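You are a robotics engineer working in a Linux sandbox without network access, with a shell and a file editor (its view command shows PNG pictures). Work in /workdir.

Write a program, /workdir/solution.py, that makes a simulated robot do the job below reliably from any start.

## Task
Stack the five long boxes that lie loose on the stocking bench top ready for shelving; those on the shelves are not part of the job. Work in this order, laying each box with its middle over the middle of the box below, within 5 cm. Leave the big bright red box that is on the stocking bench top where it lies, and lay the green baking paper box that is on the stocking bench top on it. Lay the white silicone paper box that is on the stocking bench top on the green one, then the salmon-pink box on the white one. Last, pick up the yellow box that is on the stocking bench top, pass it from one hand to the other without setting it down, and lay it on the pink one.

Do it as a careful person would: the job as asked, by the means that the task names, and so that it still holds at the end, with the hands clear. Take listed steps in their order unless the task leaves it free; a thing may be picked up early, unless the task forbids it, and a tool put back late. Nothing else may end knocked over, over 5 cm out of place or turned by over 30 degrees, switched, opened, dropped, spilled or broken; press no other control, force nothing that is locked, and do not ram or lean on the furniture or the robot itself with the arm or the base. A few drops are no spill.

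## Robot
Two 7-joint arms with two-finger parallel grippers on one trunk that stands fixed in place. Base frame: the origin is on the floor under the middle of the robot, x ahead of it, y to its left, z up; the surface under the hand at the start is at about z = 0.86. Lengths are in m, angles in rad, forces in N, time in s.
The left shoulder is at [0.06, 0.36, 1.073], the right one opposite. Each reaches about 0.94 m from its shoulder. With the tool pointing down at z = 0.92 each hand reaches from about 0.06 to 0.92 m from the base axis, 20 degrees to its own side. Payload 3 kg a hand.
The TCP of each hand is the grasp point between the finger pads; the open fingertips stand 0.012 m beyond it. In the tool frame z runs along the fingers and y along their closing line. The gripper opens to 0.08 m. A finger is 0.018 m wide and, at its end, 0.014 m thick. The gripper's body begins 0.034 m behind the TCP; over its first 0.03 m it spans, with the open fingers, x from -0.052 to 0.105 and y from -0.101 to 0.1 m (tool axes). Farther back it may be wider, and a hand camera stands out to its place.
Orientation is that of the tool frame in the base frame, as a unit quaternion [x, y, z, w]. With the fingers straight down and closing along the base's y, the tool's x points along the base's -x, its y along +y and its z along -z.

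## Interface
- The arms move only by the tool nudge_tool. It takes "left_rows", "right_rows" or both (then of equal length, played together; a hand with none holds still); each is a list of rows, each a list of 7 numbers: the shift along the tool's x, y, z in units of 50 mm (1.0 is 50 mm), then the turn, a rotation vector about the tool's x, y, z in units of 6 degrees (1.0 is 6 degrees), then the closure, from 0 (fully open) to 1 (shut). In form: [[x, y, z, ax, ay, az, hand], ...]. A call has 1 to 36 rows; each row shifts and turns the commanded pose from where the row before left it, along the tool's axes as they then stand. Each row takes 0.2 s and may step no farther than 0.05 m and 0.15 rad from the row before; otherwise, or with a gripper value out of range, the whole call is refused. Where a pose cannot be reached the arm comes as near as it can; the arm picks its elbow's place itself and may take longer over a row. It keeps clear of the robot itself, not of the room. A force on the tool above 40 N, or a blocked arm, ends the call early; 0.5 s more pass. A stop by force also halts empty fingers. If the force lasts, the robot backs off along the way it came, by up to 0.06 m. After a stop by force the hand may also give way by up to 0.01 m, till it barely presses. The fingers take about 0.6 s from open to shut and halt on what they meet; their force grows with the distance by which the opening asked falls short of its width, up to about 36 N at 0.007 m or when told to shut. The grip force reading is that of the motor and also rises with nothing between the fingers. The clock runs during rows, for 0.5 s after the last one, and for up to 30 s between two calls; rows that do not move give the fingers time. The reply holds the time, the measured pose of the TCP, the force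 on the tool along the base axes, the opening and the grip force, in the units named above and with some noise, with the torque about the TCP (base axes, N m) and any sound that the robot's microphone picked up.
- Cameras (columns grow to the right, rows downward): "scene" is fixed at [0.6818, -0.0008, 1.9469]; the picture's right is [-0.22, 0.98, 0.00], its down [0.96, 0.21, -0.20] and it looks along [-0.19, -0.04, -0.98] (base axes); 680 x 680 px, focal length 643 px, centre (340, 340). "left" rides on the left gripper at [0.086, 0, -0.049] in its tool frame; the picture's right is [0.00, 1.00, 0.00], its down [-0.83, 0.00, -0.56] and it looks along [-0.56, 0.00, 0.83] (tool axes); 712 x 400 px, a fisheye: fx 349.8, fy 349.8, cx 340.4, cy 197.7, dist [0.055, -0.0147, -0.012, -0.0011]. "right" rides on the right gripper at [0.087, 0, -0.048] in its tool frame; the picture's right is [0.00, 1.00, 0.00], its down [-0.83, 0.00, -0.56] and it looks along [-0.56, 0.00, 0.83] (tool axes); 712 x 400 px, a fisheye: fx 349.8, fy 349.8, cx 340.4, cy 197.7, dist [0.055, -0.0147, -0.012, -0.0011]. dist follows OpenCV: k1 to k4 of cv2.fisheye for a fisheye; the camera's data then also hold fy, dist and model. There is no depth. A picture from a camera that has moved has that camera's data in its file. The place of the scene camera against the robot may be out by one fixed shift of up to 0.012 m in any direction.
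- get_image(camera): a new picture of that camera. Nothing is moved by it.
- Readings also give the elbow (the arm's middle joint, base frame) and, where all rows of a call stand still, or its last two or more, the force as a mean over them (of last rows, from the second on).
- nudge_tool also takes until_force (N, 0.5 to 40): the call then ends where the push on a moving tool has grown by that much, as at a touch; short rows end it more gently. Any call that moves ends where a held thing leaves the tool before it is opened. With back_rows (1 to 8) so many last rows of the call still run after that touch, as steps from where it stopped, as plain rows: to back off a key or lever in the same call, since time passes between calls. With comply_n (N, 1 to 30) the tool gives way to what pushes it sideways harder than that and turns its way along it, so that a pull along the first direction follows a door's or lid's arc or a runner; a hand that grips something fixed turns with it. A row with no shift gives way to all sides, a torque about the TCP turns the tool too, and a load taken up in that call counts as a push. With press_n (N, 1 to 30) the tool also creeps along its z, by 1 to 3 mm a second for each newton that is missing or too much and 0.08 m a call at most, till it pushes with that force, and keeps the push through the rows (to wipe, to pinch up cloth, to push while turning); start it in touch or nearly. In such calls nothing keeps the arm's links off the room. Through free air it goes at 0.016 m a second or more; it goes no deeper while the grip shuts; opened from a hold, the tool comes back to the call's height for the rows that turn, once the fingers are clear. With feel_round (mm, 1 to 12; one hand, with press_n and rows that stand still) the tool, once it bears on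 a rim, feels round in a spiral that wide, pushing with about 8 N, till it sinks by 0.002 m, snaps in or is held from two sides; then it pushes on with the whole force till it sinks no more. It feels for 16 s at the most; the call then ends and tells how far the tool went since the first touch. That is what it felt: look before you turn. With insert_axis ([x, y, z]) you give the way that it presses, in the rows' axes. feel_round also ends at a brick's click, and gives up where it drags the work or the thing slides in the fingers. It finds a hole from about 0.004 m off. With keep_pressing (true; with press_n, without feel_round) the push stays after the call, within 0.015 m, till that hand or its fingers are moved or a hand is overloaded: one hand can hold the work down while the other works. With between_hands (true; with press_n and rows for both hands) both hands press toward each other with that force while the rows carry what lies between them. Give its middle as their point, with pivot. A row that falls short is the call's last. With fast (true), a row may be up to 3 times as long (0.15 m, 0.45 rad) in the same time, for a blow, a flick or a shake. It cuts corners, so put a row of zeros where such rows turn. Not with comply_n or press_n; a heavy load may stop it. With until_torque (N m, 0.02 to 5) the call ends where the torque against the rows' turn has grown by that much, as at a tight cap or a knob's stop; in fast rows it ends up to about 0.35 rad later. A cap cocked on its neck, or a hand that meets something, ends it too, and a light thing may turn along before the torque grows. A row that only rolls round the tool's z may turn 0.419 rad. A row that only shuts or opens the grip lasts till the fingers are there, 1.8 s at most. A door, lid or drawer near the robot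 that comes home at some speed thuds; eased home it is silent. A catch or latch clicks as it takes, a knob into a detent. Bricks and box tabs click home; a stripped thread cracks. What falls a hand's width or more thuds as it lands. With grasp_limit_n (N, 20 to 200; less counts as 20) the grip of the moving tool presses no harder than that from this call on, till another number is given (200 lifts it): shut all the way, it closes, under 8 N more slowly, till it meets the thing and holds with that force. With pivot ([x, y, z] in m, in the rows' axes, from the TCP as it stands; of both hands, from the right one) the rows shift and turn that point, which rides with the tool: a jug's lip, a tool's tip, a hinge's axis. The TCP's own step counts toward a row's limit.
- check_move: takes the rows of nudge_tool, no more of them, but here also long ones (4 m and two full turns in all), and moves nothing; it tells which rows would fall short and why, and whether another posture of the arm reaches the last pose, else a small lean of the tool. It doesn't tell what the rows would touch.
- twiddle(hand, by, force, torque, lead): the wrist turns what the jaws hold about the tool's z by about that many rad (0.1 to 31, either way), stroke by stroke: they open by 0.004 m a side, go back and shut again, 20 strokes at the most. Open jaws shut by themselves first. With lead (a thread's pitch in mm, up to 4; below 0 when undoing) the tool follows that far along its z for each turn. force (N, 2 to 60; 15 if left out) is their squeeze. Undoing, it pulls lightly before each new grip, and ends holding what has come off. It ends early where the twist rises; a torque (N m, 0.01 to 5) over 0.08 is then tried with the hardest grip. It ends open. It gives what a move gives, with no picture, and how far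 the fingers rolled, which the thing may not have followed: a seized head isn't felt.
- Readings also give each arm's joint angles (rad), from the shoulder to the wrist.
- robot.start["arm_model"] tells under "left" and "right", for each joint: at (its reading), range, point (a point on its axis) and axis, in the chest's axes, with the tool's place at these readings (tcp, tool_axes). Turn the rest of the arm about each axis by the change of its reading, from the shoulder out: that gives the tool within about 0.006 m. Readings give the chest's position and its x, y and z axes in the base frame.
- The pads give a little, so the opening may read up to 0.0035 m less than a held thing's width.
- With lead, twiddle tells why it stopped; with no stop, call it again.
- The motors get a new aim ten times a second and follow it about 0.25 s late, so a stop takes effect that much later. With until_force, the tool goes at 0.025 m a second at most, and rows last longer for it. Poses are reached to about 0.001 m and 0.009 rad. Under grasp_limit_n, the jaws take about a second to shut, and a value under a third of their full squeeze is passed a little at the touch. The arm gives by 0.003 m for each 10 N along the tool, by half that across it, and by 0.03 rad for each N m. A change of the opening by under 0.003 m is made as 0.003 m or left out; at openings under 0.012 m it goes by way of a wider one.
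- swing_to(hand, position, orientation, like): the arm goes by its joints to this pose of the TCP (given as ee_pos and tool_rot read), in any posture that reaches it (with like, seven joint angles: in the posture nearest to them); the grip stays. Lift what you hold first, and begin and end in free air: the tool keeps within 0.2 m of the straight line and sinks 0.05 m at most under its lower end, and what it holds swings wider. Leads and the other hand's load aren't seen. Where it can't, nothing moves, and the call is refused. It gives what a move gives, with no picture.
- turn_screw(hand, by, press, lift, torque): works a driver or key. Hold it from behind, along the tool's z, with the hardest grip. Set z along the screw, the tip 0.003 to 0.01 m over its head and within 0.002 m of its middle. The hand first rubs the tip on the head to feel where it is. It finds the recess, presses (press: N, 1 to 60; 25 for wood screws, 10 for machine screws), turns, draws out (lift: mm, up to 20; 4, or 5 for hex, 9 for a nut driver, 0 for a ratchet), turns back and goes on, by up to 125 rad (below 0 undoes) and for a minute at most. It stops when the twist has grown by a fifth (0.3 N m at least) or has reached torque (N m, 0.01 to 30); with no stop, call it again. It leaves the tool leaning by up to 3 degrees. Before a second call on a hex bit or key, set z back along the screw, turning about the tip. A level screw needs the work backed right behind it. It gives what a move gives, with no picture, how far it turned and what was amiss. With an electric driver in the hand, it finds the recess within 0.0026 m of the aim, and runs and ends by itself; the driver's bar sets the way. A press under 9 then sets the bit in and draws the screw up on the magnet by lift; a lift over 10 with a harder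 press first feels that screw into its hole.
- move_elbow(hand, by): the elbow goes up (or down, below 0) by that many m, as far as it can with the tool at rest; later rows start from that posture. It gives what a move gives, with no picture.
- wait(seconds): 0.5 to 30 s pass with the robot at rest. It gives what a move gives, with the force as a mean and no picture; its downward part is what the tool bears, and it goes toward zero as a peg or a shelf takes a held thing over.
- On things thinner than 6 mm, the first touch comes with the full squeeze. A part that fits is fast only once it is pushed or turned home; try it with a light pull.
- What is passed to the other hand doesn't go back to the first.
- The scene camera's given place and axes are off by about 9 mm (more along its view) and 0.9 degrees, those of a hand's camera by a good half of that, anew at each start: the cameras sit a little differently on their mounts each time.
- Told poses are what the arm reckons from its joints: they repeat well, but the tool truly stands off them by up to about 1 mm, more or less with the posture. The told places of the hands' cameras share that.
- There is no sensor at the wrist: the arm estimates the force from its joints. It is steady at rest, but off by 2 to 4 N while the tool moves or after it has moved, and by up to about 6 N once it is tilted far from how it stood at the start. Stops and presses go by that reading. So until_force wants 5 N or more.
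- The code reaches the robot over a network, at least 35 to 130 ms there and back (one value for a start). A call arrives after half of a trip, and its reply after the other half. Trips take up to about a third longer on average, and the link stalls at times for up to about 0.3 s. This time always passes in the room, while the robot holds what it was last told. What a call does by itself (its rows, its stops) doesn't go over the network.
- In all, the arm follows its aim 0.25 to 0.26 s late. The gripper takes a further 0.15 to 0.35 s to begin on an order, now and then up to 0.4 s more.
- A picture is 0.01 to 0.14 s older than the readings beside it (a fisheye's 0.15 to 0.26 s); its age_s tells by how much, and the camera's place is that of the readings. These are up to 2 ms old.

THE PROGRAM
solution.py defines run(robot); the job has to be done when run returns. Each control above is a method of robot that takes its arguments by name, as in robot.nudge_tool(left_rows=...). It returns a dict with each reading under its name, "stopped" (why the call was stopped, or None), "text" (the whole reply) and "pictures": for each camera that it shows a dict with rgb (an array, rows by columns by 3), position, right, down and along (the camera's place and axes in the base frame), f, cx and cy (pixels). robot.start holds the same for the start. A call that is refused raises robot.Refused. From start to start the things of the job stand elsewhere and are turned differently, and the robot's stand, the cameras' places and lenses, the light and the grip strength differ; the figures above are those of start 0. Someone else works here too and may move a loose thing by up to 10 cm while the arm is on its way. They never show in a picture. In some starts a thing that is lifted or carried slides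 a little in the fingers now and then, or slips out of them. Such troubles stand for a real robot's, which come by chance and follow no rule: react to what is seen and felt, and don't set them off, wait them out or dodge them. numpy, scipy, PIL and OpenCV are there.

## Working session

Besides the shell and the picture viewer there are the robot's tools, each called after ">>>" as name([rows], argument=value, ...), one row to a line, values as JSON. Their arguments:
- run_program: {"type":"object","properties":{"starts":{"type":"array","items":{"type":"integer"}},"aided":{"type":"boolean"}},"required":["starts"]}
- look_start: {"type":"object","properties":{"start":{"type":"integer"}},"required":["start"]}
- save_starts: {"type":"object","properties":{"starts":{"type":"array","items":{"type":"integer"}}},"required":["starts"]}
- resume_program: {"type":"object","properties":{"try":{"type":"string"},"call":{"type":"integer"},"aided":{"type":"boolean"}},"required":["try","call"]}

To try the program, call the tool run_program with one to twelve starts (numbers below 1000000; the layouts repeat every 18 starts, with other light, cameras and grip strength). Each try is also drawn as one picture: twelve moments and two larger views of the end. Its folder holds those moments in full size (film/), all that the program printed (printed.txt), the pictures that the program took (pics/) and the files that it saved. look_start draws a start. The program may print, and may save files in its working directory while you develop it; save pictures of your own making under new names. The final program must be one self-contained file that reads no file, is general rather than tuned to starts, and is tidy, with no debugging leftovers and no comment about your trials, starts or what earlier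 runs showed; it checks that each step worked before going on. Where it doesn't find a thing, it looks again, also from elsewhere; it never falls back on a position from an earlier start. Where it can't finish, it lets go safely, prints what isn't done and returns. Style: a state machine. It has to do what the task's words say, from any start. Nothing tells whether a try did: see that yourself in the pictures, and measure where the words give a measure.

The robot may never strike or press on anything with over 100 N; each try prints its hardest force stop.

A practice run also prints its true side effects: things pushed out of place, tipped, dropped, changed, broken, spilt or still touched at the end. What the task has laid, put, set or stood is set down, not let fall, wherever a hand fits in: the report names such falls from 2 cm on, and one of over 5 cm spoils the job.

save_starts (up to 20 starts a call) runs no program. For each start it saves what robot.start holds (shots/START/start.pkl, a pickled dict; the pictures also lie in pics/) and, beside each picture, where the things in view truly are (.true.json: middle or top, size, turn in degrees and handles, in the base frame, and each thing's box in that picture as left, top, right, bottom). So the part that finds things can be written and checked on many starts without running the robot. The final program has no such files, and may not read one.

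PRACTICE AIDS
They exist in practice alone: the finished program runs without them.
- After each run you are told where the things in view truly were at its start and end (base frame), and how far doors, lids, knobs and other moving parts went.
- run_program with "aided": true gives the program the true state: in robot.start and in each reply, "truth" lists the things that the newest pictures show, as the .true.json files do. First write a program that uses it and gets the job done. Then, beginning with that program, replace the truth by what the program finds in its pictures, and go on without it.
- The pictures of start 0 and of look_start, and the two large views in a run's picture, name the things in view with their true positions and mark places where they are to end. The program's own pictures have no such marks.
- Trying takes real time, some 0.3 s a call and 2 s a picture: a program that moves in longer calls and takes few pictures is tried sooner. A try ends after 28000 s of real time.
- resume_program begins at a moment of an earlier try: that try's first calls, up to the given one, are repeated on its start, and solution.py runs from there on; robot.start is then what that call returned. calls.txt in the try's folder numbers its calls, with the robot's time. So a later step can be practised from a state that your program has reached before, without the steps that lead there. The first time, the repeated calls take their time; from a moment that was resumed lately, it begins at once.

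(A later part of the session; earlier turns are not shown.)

>>> run_program(starts=[198,199,200,201,202,203,204,205,206,207,208,209])

```text
start 198: the program ran to its end; ended at 248 s after 141 calls; force stops 0; side effects: none; picture: runs/030_start198/film.png
truly, at the start (base frame, m): baking paper box middle [0.465, -0.147, 0.889], turned -93.0 degrees; zip bag box middle [0.67, -0.251, 0.891], turned 78.0 degrees; silicone paper box middle [0.832, -0.12, 0.885], turned -97.0 degrees; kitchen foil box middle [0.755, 0.23, 0.888], turned -90.0 degrees; cling film box middle [0.525, 0.251, 0.885], turned 77.0 degrees; front carton flap middle [0.894, 0.205, 1.007], turned to 128.0 degrees (shut 0.0, open 150.0)
truly, at the end (base frame, m): baking paper box middle [0.671, -0.251, 0.95], turned -101.0 degrees; zip bag box middle [0.67, -0.251, 0.891], turned 79.0 degrees; silicone paper box middle [0.671, -0.251, 1.004], turned -101.0 degrees; kitchen foil box middle [0.673, -0.249, 1.057], turned -101.0 degrees; cling film box middle [0.673, -0.246, 1.109], turned 79.0 degrees; ink pad middle [0.52, 0.55, 0.868], turned -90.0 degrees; sponge middle [0.52, 0.7, 0.876]
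truly, parts that move: front carton flap turns from 0 (shut) to 150 (open) degrees: 128 at the start, 128 to 128.1 on the way, 128.1 at the end; right carton flap turns from 0 (shut) to 150 (open) degrees: 112 at the start, 112 to 112 on the way, 112 at the end; right cupboard door turns from 0 (shut) to 105 (open) degrees: 0 at the start, 0 to 0 on the way, 0 at the end; left carton flap turns from 0 (shut) to 150 (open) degrees: 108 at the start, 108 to 108 on the way, 108 at the end; clear key slides from 0 (shut) to 4 (open) mm: -0 at the start, -0 to -0 on the way, -0 at the end; print key slides from 0 (shut) to 4 (open) mm: -0 at the start, -0 to -0 on the way, -0 at the end
[248s] The five boxes are stacked.

start 199: the program ran to its end; ended at 222 s after 124 calls; force stops 0; side effects: none; picture: runs/030_start199/film.png
truly, at the start (base frame, m): baking paper box middle [0.413, -0.263, 0.889], turned -94.0 degrees; zip bag box middle [0.566, -0.36, 0.891], turned 94.0 degrees; silicone paper box middle [0.709, -0.268, 0.885], turned -87.0 degrees; kitchen foil box middle [0.705, 0.18, 0.888], turned -90.0 degrees; cling film box middle [0.467, 0.108, 0.885], turned 7.0 degrees
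truly, at the end (base frame, m): baking paper box middle [0.567, -0.36, 0.95], turned -86.0 degrees; zip bag box middle [0.566, -0.36, 0.891], turned 94.0 degrees; silicone paper box middle [0.565, -0.363, 1.004], turned -86.0 degrees; kitchen foil box middle [0.563, -0.364, 1.056], turned -87.0 degrees; cling film box middle [0.562, -0.352, 1.109], turned 93.0 degrees; sponge middle [0.47, 0.65, 0.876]; ink pad middle [0.47, 0.5, 0.868], turned -90.0 degrees
truly, parts that move: right carton flap turns from 0 (shut) to 150 (open) degrees: 112 at the start, 112 to 112 on the way, 112 at the end; front carton flap turns from 0 (shut) to 150 (open) degrees: 128 at the start, 128 to 128 on the way, 128 at the end; left carton flap turns from 0 (shut) to 150 (open) degrees: 108 at the start, 108 to 108 on the way, 108 at the end; clear key slides from 0 (shut) to 4 (open) mm: -0 at the start, -0 to -0 on the way, -0 at the end; back carton flap turns from 0 (shut) to 150 (open) degrees: 102 at the start, 102 to 102 on the way, 102 at the end; station power switch turns from -12 (shut) to 12 (open) degrees: 12 at the start, 12 to 12 on the way, 12 at the end
[222s] The five boxes are stacked.

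start 200: the program ran to its end; ended at 189 s after 105 calls; force stops 0; side effects: none; picture: runs/030_start200/film.png
truly, at the start (base frame, m): baking paper box middle [0.528, 0.048, 0.889], turned 3.0 degrees; zip bag box middle [0.591, -0.198, 0.891], turned 102.0 degrees; silicone paper box middle [0.78, -0.118, 0.885], turned -88.0 degrees; kitchen foil box middle [0.705, 0.28, 0.888], turned -90.0 degrees; cling film box middle [0.509, 0.205, 0.885], turned -29.0 degrees; front carton flap middle [0.844, 0.255, 1.007], turned to 128.0 degrees (shut 0.0, open 150.0); delivery note middle [0.66, 0.47, 0.86], turned -94.0 degrees
truly, at the end (base frame, m): baking paper box middle [0.591, -0.198, 0.951], turned -78.0 degrees; zip bag box middle [0.591, -0.198, 0.891], turned 102.0 degrees; silicone paper box middle [0.592, -0.198, 1.004], turned -78.0 degrees; kitchen foil box middle [0.591, -0.197, 1.057], turned -78.0 degrees; cling film box middle [0.591, -0.195, 1.109], turned -78.0 degrees; ink pad middle [0.47, 0.6, 0.868], turned -90.0 degrees; sponge middle [0.47, 0.75, 0.876]
truly, parts that move: front carton flap turns from 0 (shut) to 150 (open) degrees: 128 at the start, 128 to 128 on the way, 128 at the end; right carton flap turns from 0 (shut) to 150 (open) degrees: 112 at the start, 112 to 112 on the way, 112 at the end; left carton flap turns from 0 (shut) to 150 (open) degrees: 108 at the start, 108 to 108 on the way, 108 at the end; clear key slides from 0 (shut) to 4 (open) mm: -0 at the start, -0 to -0 on the way, -0 at the end
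[189s] The five boxes are stacked.

start 201: the program ran to its end; ended at 244 s after 141 calls; force stops 0; side effects: none; picture: runs/030_start201/film.png
truly, at the start (base frame, m): baking paper box middle [0.487, -0.232, 0.889], turned -66.0 degrees; zip bag box middle [0.684, -0.181, 0.891], turned 88.0 degrees; silicone paper box middle [0.79, -0.2, 0.885], turned -90.0 degrees; kitchen foil box middle [0.755, 0.18, 0.888], turned -90.0 degrees; cling film box middle [0.499, 0.217, 0.885], turned 107.0 degrees; front carton flap middle [0.894, 0.155, 1.007], turned to 128.0 degrees (shut 0.0, open 150.0); delivery note middle [0.71, 0.37, 0.86], turned -94.0 degrees
truly, at the end (base frame, m): baking paper box middle [0.684, -0.181, 0.951], turned -93.0 degrees; zip bag box middle [0.684, -0.181, 0.891], turned 88.0 degrees; silicone paper box middle [0.684, -0.18, 1.004], turned -92.0 degrees; kitchen foil box middle [0.682, -0.178, 1.057], turned -92.0 degrees; cling film box middle [0.681, -0.178, 1.109], turned 88.0 degrees; sponge middle [0.52, 0.65, 0.876]; ink pad middle [0.52, 0.5, 0.868], turned -90.0 degrees
truly, parts that move: front carton flap turns from 0 (shut) to 150 (open) degrees: 128 at the start, 128 to 128 on the way, 128 at the end; right carton flap turns from 0 (shut) to 150 (open) degrees: 112 at the start, 112 to 112 on the way, 112 at the end; right cupboard door turns from 0 (shut) to 105 (open) degrees: 0 at the start, 0 to 0 on the way, 0 at the end; left carton flap turns from 0 (shut) to 150 (open) degrees: 108 at the start, 108 to 108 on the way, 108 at the end; clear key slides from 0 (shut) to 4 (open) mm: -0 at the start, -0 to -0 on the way, -0 at the end
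[244s] The five boxes are stacked.

start 202: the program ran to its end; ended at 185 s after 105 calls; force stops 0; side effects: none; picture: runs/030_start202/film.png
truly, at the start (base frame, m): baking paper box middle [0.506, -0.39, 0.889], turned -89.0 degrees; zip bag box middle [0.672, -0.485, 0.891], turned 98.0 degrees; silicone paper box middle [0.8, -0.183, 0.885], turned -88.0 degrees; kitchen foil box middle [0.705, 0.08, 0.888], turned -90.0 degrees; cling film box middle [0.413, 0.172, 0.885], turned -95.0 degrees
truly, at the end (base frame, m): baking paper box middle [0.674, -0.483, 0.951], turned -82.0 degrees; zip bag box middle [0.672, -0.485, 0.891], turned 98.0 degrees; silicone paper box middle [0.673, -0.484, 1.004], turned -82.0 degrees; kitchen foil box middle [0.672, -0.482, 1.057], turned -82.0 degrees; cling film box middle [0.671, -0.479, 1.109], turned -81.0 degrees; sponge middle [0.47, 0.55, 0.876]; ink pad middle [0.47, 0.4, 0.868], turned -90.0 degrees
truly, parts that move: right carton flap turns from 0 (shut) to 150 (open) degrees: 112 at the start, 112 to 112 on the way, 112 at the end; front carton flap turns from 0 (shut) to 150 (open) degrees: 128 at the start, 128 to 128 on the way, 128 at the end; back carton flap turns from 0 (shut) to 150 (open) degrees: 102 at the start, 102 to 102 on the way, 102 at the end; left carton flap turns from 0 (shut) to 150 (open) degrees: 108 at the start, 108 to 108 on the way, 108 at the end; clear key slides from 0 (shut) to 4 (open) mm: -0 at the start, -0 to -0 on the way, -0 at the end; top bench drawer slides from 0 (shut) to 400 (open) mm: 0 at the start, 0 to 0 on the way, 0 at the end
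[185s] The five boxes are stacked.

start 203: the program ran to its end; ended at 178 s after 105 calls; force stops 0; side effects: none; picture: runs/030_start203/film.png
truly, at the start (base frame, m): baking paper box middle [0.447, -0.324, 0.889], turned 110.0 degrees; zip bag box middle [0.593, -0.29, 0.891], turned -90.0 degrees; silicone paper box middle [0.759, -0.269, 0.885], turned 89.0 degrees; kitchen foil box middle [0.705, 0.08, 0.888], turned -90.0 degrees; cling film box middle [0.498, 0.028, 0.885], turned -40.0 degrees; front carton flap middle [0.844, 0.055, 1.007], turned to 128.0 degrees (shut 0.0, open 150.0); delivery note middle [0.66, 0.27, 0.86], turned -94.0 degrees
truly, at the end (base frame, m): baking paper box middle [0.594, -0.29, 0.95], turned 90.0 degrees; zip bag box middle [0.593, -0.29, 0.891], turned -90.0 degrees; silicone paper box middle [0.594, -0.29, 1.004], turned 90.0 degrees; kitchen foil box middle [0.594, -0.288, 1.057], turned -90.0 degrees; cling film box middle [0.596, -0.286, 1.109], turned -90.0 degrees; sponge middle [0.47, 0.55, 0.876]; ink pad middle [0.47, 0.4, 0.868], turned -90.0 degrees
truly, parts that move: front carton flap turns from 0 (shut) to 150 (open) degrees: 128 at the start, 128 to 128 on the way, 128 at the end; right carton flap turns from 0 (shut) to 150 (open) degrees: 112 at the start, 112 to 112 on the way, 112 at the end; left carton flap turns from 0 (shut) to 150 (open) degrees: 108 at the start, 108 to 108 on the way, 108 at the end; clear key slides from 0 (shut) to 4 (open) mm: -0 at the start, -0 to -0 on the way, -0 at the end; top bench drawer slides from 0 (shut) to 400 (open) mm: 0 at the start, 0 to 0 on the way, 0 at the end; print key slides from 0 (shut) to 4 (open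) mm: -0 at the start, -0 to -0 on the way, -0 at the end
[178s] The five boxes are stacked.

start 204: the program ran to its end; ended at 233 s after 133 calls; force stops 0; side effects: none; picture: runs/030_start204/film.png
truly, at the start (base frame, m): baking paper box middle [0.437, -0.3, 0.889], turned 86.0 degrees; zip bag box middle [0.643, -0.29, 0.891], turned -90.0 degrees; silicone paper box middle [0.81, -0.329, 0.885], turned -105.0 degrees; kitchen foil box middle [0.755, 0.08, 0.888], turned -90.0 degrees; cling film box middle [0.531, 0.171, 0.885], turned -73.0 degrees; front carton flap middle [0.894, 0.055, 1.007], turned to 128.0 degrees (shut 0.0, open 150.0); delivery note middle [0.71, 0.27, 0.86], turned -94.0 degrees; rubber stamp middle [0.83, 0.265, 0.899], turned -82.0 degrees; handle bag roll middle [0.979, 0.057, 0.935], turned -90.0 degrees; handle bag roll middle [0.952, 0.057, 0.89], turned -90.0 degrees; right carton flap middle [1.005, -0.119, 1.01], turned to 112.0 degrees (shut 0.0, open 150.0)
truly, at the end (base frame, m): baking paper box middle [0.643, -0.29, 0.951], turned 90.0 degrees; zip bag box middle [0.643, -0.29, 0.891], turned -90.0 degrees; silicone paper box middle [0.643, -0.29, 1.004], turned -90.0 degrees; kitchen foil box middle [0.641, -0.293, 1.057], turned -90.0 degrees; cling film box middle [0.64, -0.293, 1.109], turned -90.0 degrees; sponge middle [0.52, 0.55, 0.876]; ink pad middle [0.52, 0.4, 0.868], turned -90.0 degrees
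truly, parts that move: front carton flap turns from 0 (shut) to 150 (open) degrees: 128 at the start, 128 to 128 on the way, 128 at the end; right carton flap turns from 0 (shut) to 150 (open) degrees: 112 at the start, 112 to 112 on the way, 112 at the end; right cupboard door turns from 0 (shut) to 105 (open) degrees: 0 at the start, 0 to 0 on the way, 0 at the end; left carton flap turns from 0 (shut) to 150 (open) degrees: 108 at the start, 108 to 108 on the way, 108 at the end; clear key slides from 0 (shut) to 4 (open) mm: -0 at the start, -0 to -0 on the way, -0 at the end; top bench drawer slides from 0 (shut) to 400 (open) mm: 0 at the start, 0 to 0 on the way, 0 at the end; print key slides from 0 (shut) to 4 (open) mm: -0 at the start, -0 to -0 on the way, -0 at the end; station power switch turns from -12 (shut) to 12 (open) degrees: 12 at the start, 12 to 12 on the way, 12 at the end
[32s] Setback in aim: the right hand did not get there: stopped in row 7 (right hand): the held thing left the tool; the commanded pose 
[162s] Setback in pass: the left hand did not get there: stopped in row 4 (left hand): the held thing left the tool; the commanded pose i
[233s] The five boxes are stacked.

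start 205: the program ran to its end; ended at 214 s after 122 calls; force stops 0; side effects: none; picture: runs/030_start205/film.png
truly, at the start (base frame, m): baking paper box middle [0.397, -0.354, 0.889], turned -89.0 degrees; zip bag box middle [0.543, -0.29, 0.891], turned -90.0 degrees; silicone paper box middle [0.645, -0.387, 0.885], turned 101.0 degrees; kitchen foil box middle [0.655, 0.08, 0.888], turned -90.0 degrees; cling film box middle [0.444, 0.012, 0.885], turned -178.0 degrees
truly, at the end (base frame, m): baking paper box middle [0.543, -0.289, 0.95], turned -90.0 degrees; zip bag box middle [0.543, -0.29, 0.891], turned -90.0 degrees; silicone paper box middle [0.544, -0.292, 1.004], turned 90.0 degrees; kitchen foil box middle [0.543, -0.291, 1.056], turned -90.0 degrees; cling film box middle [0.542, -0.291, 1.109], turned -90.0 degrees; sponge middle [0.42, 0.55, 0.876]; ink pad middle [0.42, 0.4, 0.868], turned -90.0 degrees; kitchen scale middle [0.655, 0.605, 0.869], turned 0.0 degrees
truly, parts that move: right carton flap turns from 0 (shut) to 150 (open) degrees: 112 at the start, 112 to 112 on the way, 112 at the end; front carton flap turns from 0 (shut) to 150 (open) degrees: 128 at the start, 128 to 128 on the way, 128 at the end; left carton flap turns from 0 (shut) to 150 (open) degrees: 108 at the start, 108 to 108 on the way, 108 at the end; clear key slides from 0 (shut) to 4 (open) mm: -0 at the start, -0 to -0 on the way, -0 at the end; print key slides from 0 (shut) to 4 (open) mm: -0 at the start, -0 to -0 on the way, -0 at the end
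[214s] The five boxes are stacked.

start 206: the program ran to its end; ended at 193 s after 106 calls; force stops 0; side effects: none; picture: runs/030_start206/film.png
truly, at the start (base frame, m): baking paper box middle [0.454, -0.048, 0.889], turned -96.0 degrees; zip bag box middle [0.659, -0.098, 0.891], turned -109.0 degrees; silicone paper box middle [0.824, -0.125, 0.885], turned 102.0 degrees; kitchen foil box middle [0.755, 0.28, 0.888], turned -90.0 degrees; cling film box middle [0.477, 0.332, 0.885], turned -69.0 degrees; front carton flap middle [0.894, 0.255, 1.007], turned to 128.0 degrees (shut 0.0, open 150.0); delivery note middle [0.71, 0.47, 0.86], turned -94.0 degrees
truly, at the end (base frame, m): baking paper box middle [0.661, -0.1, 0.951], turned -108.0 degrees; zip bag box middle [0.659, -0.098, 0.891], turned -109.0 degrees; silicone paper box middle [0.66, -0.105, 1.004], turned 72.0 degrees; kitchen foil box middle [0.662, -0.101, 1.057], turned -108.0 degrees; cling film box middle [0.665, -0.102, 1.109], turned -108.0 degrees; ink pad middle [0.52, 0.6, 0.868], turned -90.0 degrees; sponge middle [0.52, 0.75, 0.876]
truly, parts that move: front carton flap turns from 0 (shut) to 150 (open) degrees: 128 at the start, 128 to 128 on the way, 128 at the end; right cupboard door turns from 0 (shut) to 105 (open) degrees: 0 at the start, 0 to 0 on the way, 0 at the end; right carton flap turns from 0 (shut) to 150 (open) degrees: 112 at the start, 112 to 112 on the way, 112 at the end; left carton flap turns from 0 (shut) to 150 (open) degrees: 108 at the start, 108 to 108 on the way, 108 at the end; clear key slides from 0 (shut) to 4 (open) mm: -0 at the start, -0 to -0 on the way, -0 at the end
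[193s] The five boxes are stacked.

start 207: the program ran to its end; ended at 183 s after 105 calls; force stops 0; side effects: none; picture: runs/030_start207/film.png
truly, at the start (base frame, m): baking paper box middle [0.434, -0.414, 0.889], turned 84.0 degrees; zip bag box middle [0.551, -0.31, 0.891], turned -94.0 degrees; silicone paper box middle [0.736, -0.342, 0.885], turned -92.0 degrees; kitchen foil box middle [0.755, 0.08, 0.888], turned -90.0 degrees; cling film box middle [0.504, 0.144, 0.885], turned -82.0 degrees
truly, at the end (base frame, m): baking paper box middle [0.552, -0.31, 0.951], turned 86.0 degrees; zip bag box middle [0.551, -0.31, 0.891], turned -94.0 degrees; silicone paper box middle [0.556, -0.308, 1.004], turned -94.0 degrees; kitchen foil box middle [0.555, -0.307, 1.057], turned -94.0 degrees; cling film box middle [0.557, -0.306, 1.109], turned -94.0 degrees; sponge middle [0.52, 0.55, 0.876]; ink pad middle [0.52, 0.4, 0.868], turned -90.0 degrees
truly, parts that move: right cupboard door turns from 0 (shut) to 105 (open) degrees: 0 at the start, 0 to 0 on the way, 0 at the end; right carton flap turns from 0 (shut) to 150 (open) degrees: 112 at the start, 112 to 112 on the way, 112 at the end; front carton flap turns from 0 (shut) to 150 (open) degrees: 128 at the start, 128 to 128 on the way, 128 at the end; left carton flap turns from 0 (shut) to 150 (open) degrees: 108 at the start, 108 to 108 on the way, 108 at the end; clear key slides from 0 (shut) to 4 (open) mm: -0 at the start, -0 to -0 on the way, -0 at the end; top bench drawer slides from 0 (shut) to 400 (open) mm: 0 at the start, 0 to 0 on the way, 0 at the end; print key slides from 0 (shut) to 4 (open) mm: -0 at the start, -0 to -0 on the way,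 -0 at the end; station power switch turns from -12 (shut) to 12 (open) degrees: 12 at the start, 12 to 12 on the way, 12 at the end
[183s] The five boxes are stacked.

start 208: the program ran to its end; ended at 225 s after 125 calls; force stops 0; side effects: none; picture: runs/030_start208/film.png
truly, at the start (base frame, m): baking paper box middle [0.469, -0.142, 0.889], turned -102.0 degrees; zip bag box middle [0.603, -0.129, 0.891], turned -91.0 degrees; silicone paper box middle [0.782, -0.199, 0.885], turned 78.0 degrees; kitchen foil box middle [0.755, 0.23, 0.888], turned -90.0 degrees; cling film box middle [0.518, 0.291, 0.885], turned 45.0 degrees; front carton flap middle [0.894, 0.205, 1.007], turned to 128.0 degrees (shut 0.0, open 150.0); delivery note middle [0.71, 0.42, 0.86], turned -94.0 degrees
truly, at the end (base frame, m): baking paper box middle [0.604, -0.129, 0.95], turned -91.0 degrees; zip bag box middle [0.603, -0.129, 0.891], turned -91.0 degrees; silicone paper box middle [0.602, -0.129, 1.004], turned 88.0 degrees; kitchen foil box middle [0.601, -0.126, 1.057], turned -92.0 degrees; cling film box middle [0.598, -0.125, 1.109], turned 88.0 degrees; ink pad middle [0.52, 0.55, 0.868], turned -90.0 degrees; sponge middle [0.52, 0.7, 0.876]
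truly, parts that move: front carton flap turns from 0 (shut) to 150 (open) degrees: 128 at the start, 128 to 128 on the way, 128 at the end; right cupboard door turns from 0 (shut) to 105 (open) degrees: 0 at the start, 0 to 0 on the way, 0 at the end; right carton flap turns from 0 (shut) to 150 (open) degrees: 112 at the start, 112 to 112 on the way, 112 at the end; left carton flap turns from 0 (shut) to 150 (open) degrees: 108 at the start, 108 to 108 on the way, 108 at the end; clear key slides from 0 (shut) to 4 (open) mm: -0 at the start, -0 to -0 on the way, -0 at the end; print key slides from 0 (shut) to 4 (open) mm: -0 at the start, -0 to -0 on the way, -0 at the end; station power switch turns from -12 (shut) to 12 (open) degrees: 12 at the start, 12 to 12 on the way, 12 at the end
[146s] Setback in pass: the right hand did not get there: stopped in row 13 (right hand): the held thing left the tool; the commanded pos
[225s] The five boxes are stacked.

start 209: the program ran to its end; ended at 243 s after 134 calls; force stops 0; side effects: none; picture: runs/030_start209/film.png
truly, at the start (base frame, m): baking paper box middle [0.364, -0.094, 0.889], turned 102.0 degrees; zip bag box middle [0.543, -0.09, 0.891], turned -90.0 degrees; silicone paper box middle [0.697, -0.067, 0.885], turned -95.0 degrees; kitchen foil box middle [0.655, 0.28, 0.888], turned -90.0 degrees; cling film box middle [0.464, 0.343, 0.885], turned -72.0 degrees; front carton flap middle [0.794, 0.255, 1.007], turned to 128.0 degrees (shut 0.0, open 150.0); delivery note middle [0.61, 0.47, 0.86], turned -94.0 degrees; right carton flap middle [0.905, 0.081, 1.01], turned to 112.0 degrees (shut 0.0, open 150.0); handle bag roll middle [0.879, 0.257, 0.935], turned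 -90.0 degrees; display tray middle [0.915, -0.15, 0.88], turned -89.0 degrees; handle bag roll middle [0.852, 0.257, 0.89], turned -90.0 degrees; rubber stamp middle [0.73, 0.465, 0.899], turned -82.0 degrees
truly, at the end (base frame, m): baking paper box middle [0.543, -0.089, 0.951], turned 90.0 degrees; zip bag box middle [0.543, -0.09, 0.891], turned -90.0 degrees; silicone paper box middle [0.542, -0.088, 1.004], turned -90.0 degrees; kitchen foil box middle [0.543, -0.089, 1.057], turned -91.0 degrees; cling film box middle [0.543, -0.089, 1.109], turned -91.0 degrees; ink pad middle [0.42, 0.6, 0.868], turned -90.0 degrees; sponge middle [0.42, 0.75, 0.876]; delivery note middle [0.611, 0.47, 0.86], turned -94.0 degrees
truly, parts that move: front carton flap turns from 0 (shut) to 150 (open) degrees: 128 at the start, 128 to 128.1 on the way, 128.1 at the end; right carton flap turns from 0 (shut) to 150 (open) degrees: 112 at the start, 112 to 112 on the way, 112 at the end; back carton flap turns from 0 (shut) to 150 (open) degrees: 102 at the start, 102 to 102 on the way, 102 at the end; left carton flap turns from 0 (shut) to 150 (open) degrees: 108 at the start, 108 to 108 on the way, 108 at the end; clear key slides from 0 (shut) to 4 (open) mm: -0 at the start, -0 to -0 on the way, -0 at the end; print key slides from 0 (shut) to 4 (open) mm: -0 at the start, -0 to -0 on the way, -0 at the end; kitchen scale tare button slides from 0 (shut) to 2 (open) mm: -0 at the start, -0 to -0 on the way, -0 at the end; station power switch turns from -12 (shut) to 12 (open) degrees: 12 at the start, 12 to 12 on the way, 12 at the end
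[69s] Setback in aim: the left hand did not get there: stopped in row 5 (left hand): the held thing left the tool; the commanded pose is
[197s] Setback in aim: the left hand did not get there: stopped in row 11 (left hand): the held thing left the tool; the commanded pose i
[243s] The five boxes are stacked.
```

```bash
cd /workdir; python3 dev/sum.py 30 | grep -v '^ *$'
```

```text
030_start198 wR>[.038,.015,.08,0,0] gR wR pL> pR yL[.047,.018,.08,14.0,0]
      err 
030_start199 gR wR pL>[0,.019,.08,0,0] pR yL[.047,.018,.08,14.0,0]
      err 
030_start200 gR[0,.019,.08,0,0] wR pL[.02,.023,.08,0,0] yL[.047,.018,.08,14.0,0]
      err 
030_start201 wR>[0,.015,.08,0,0] gR wR pL> pR yL[.047,.018,.08,14.0,0]
      err 
030_start202 gR wR pR yL[.047,.018,.08,14.0,0]
      err 
030_start203 gR[-.02,.023,.08,0,0] wR pR yL[.047,.018,.08,14.0,0]
      err 
030_start204 gR gR wR pR[0,.023,.08,0,11.0] yL[.047,.018,.08,14.0,0] yL[.047,.018,.08,14.0,0]
      err 
030_start205 wR>[.02,.015,.08,0,0] gR wR pR yL[.047,.018,.08,14.0,0]
      err 
030_start206 gL wR[0,.023,.08,0,5] pL yL[.047,.018,.08,14.0,0]
      err 
030_start207 gR[0,.019,.08,0,0] wR pR[0,.023,.08,0,11.0] yL[.047,.018,.08,14.0,0]
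      err 
030_start208 gL[0,.015,.08,0,0] wR pL yR[.047,.018,.08,14.0,0] yR[.047,.018,.08,14.0,0] (relook)
      err 
030_start209 gR wL wL pL yR[.047,.018,.08,14.0,0] yL
      err 
```

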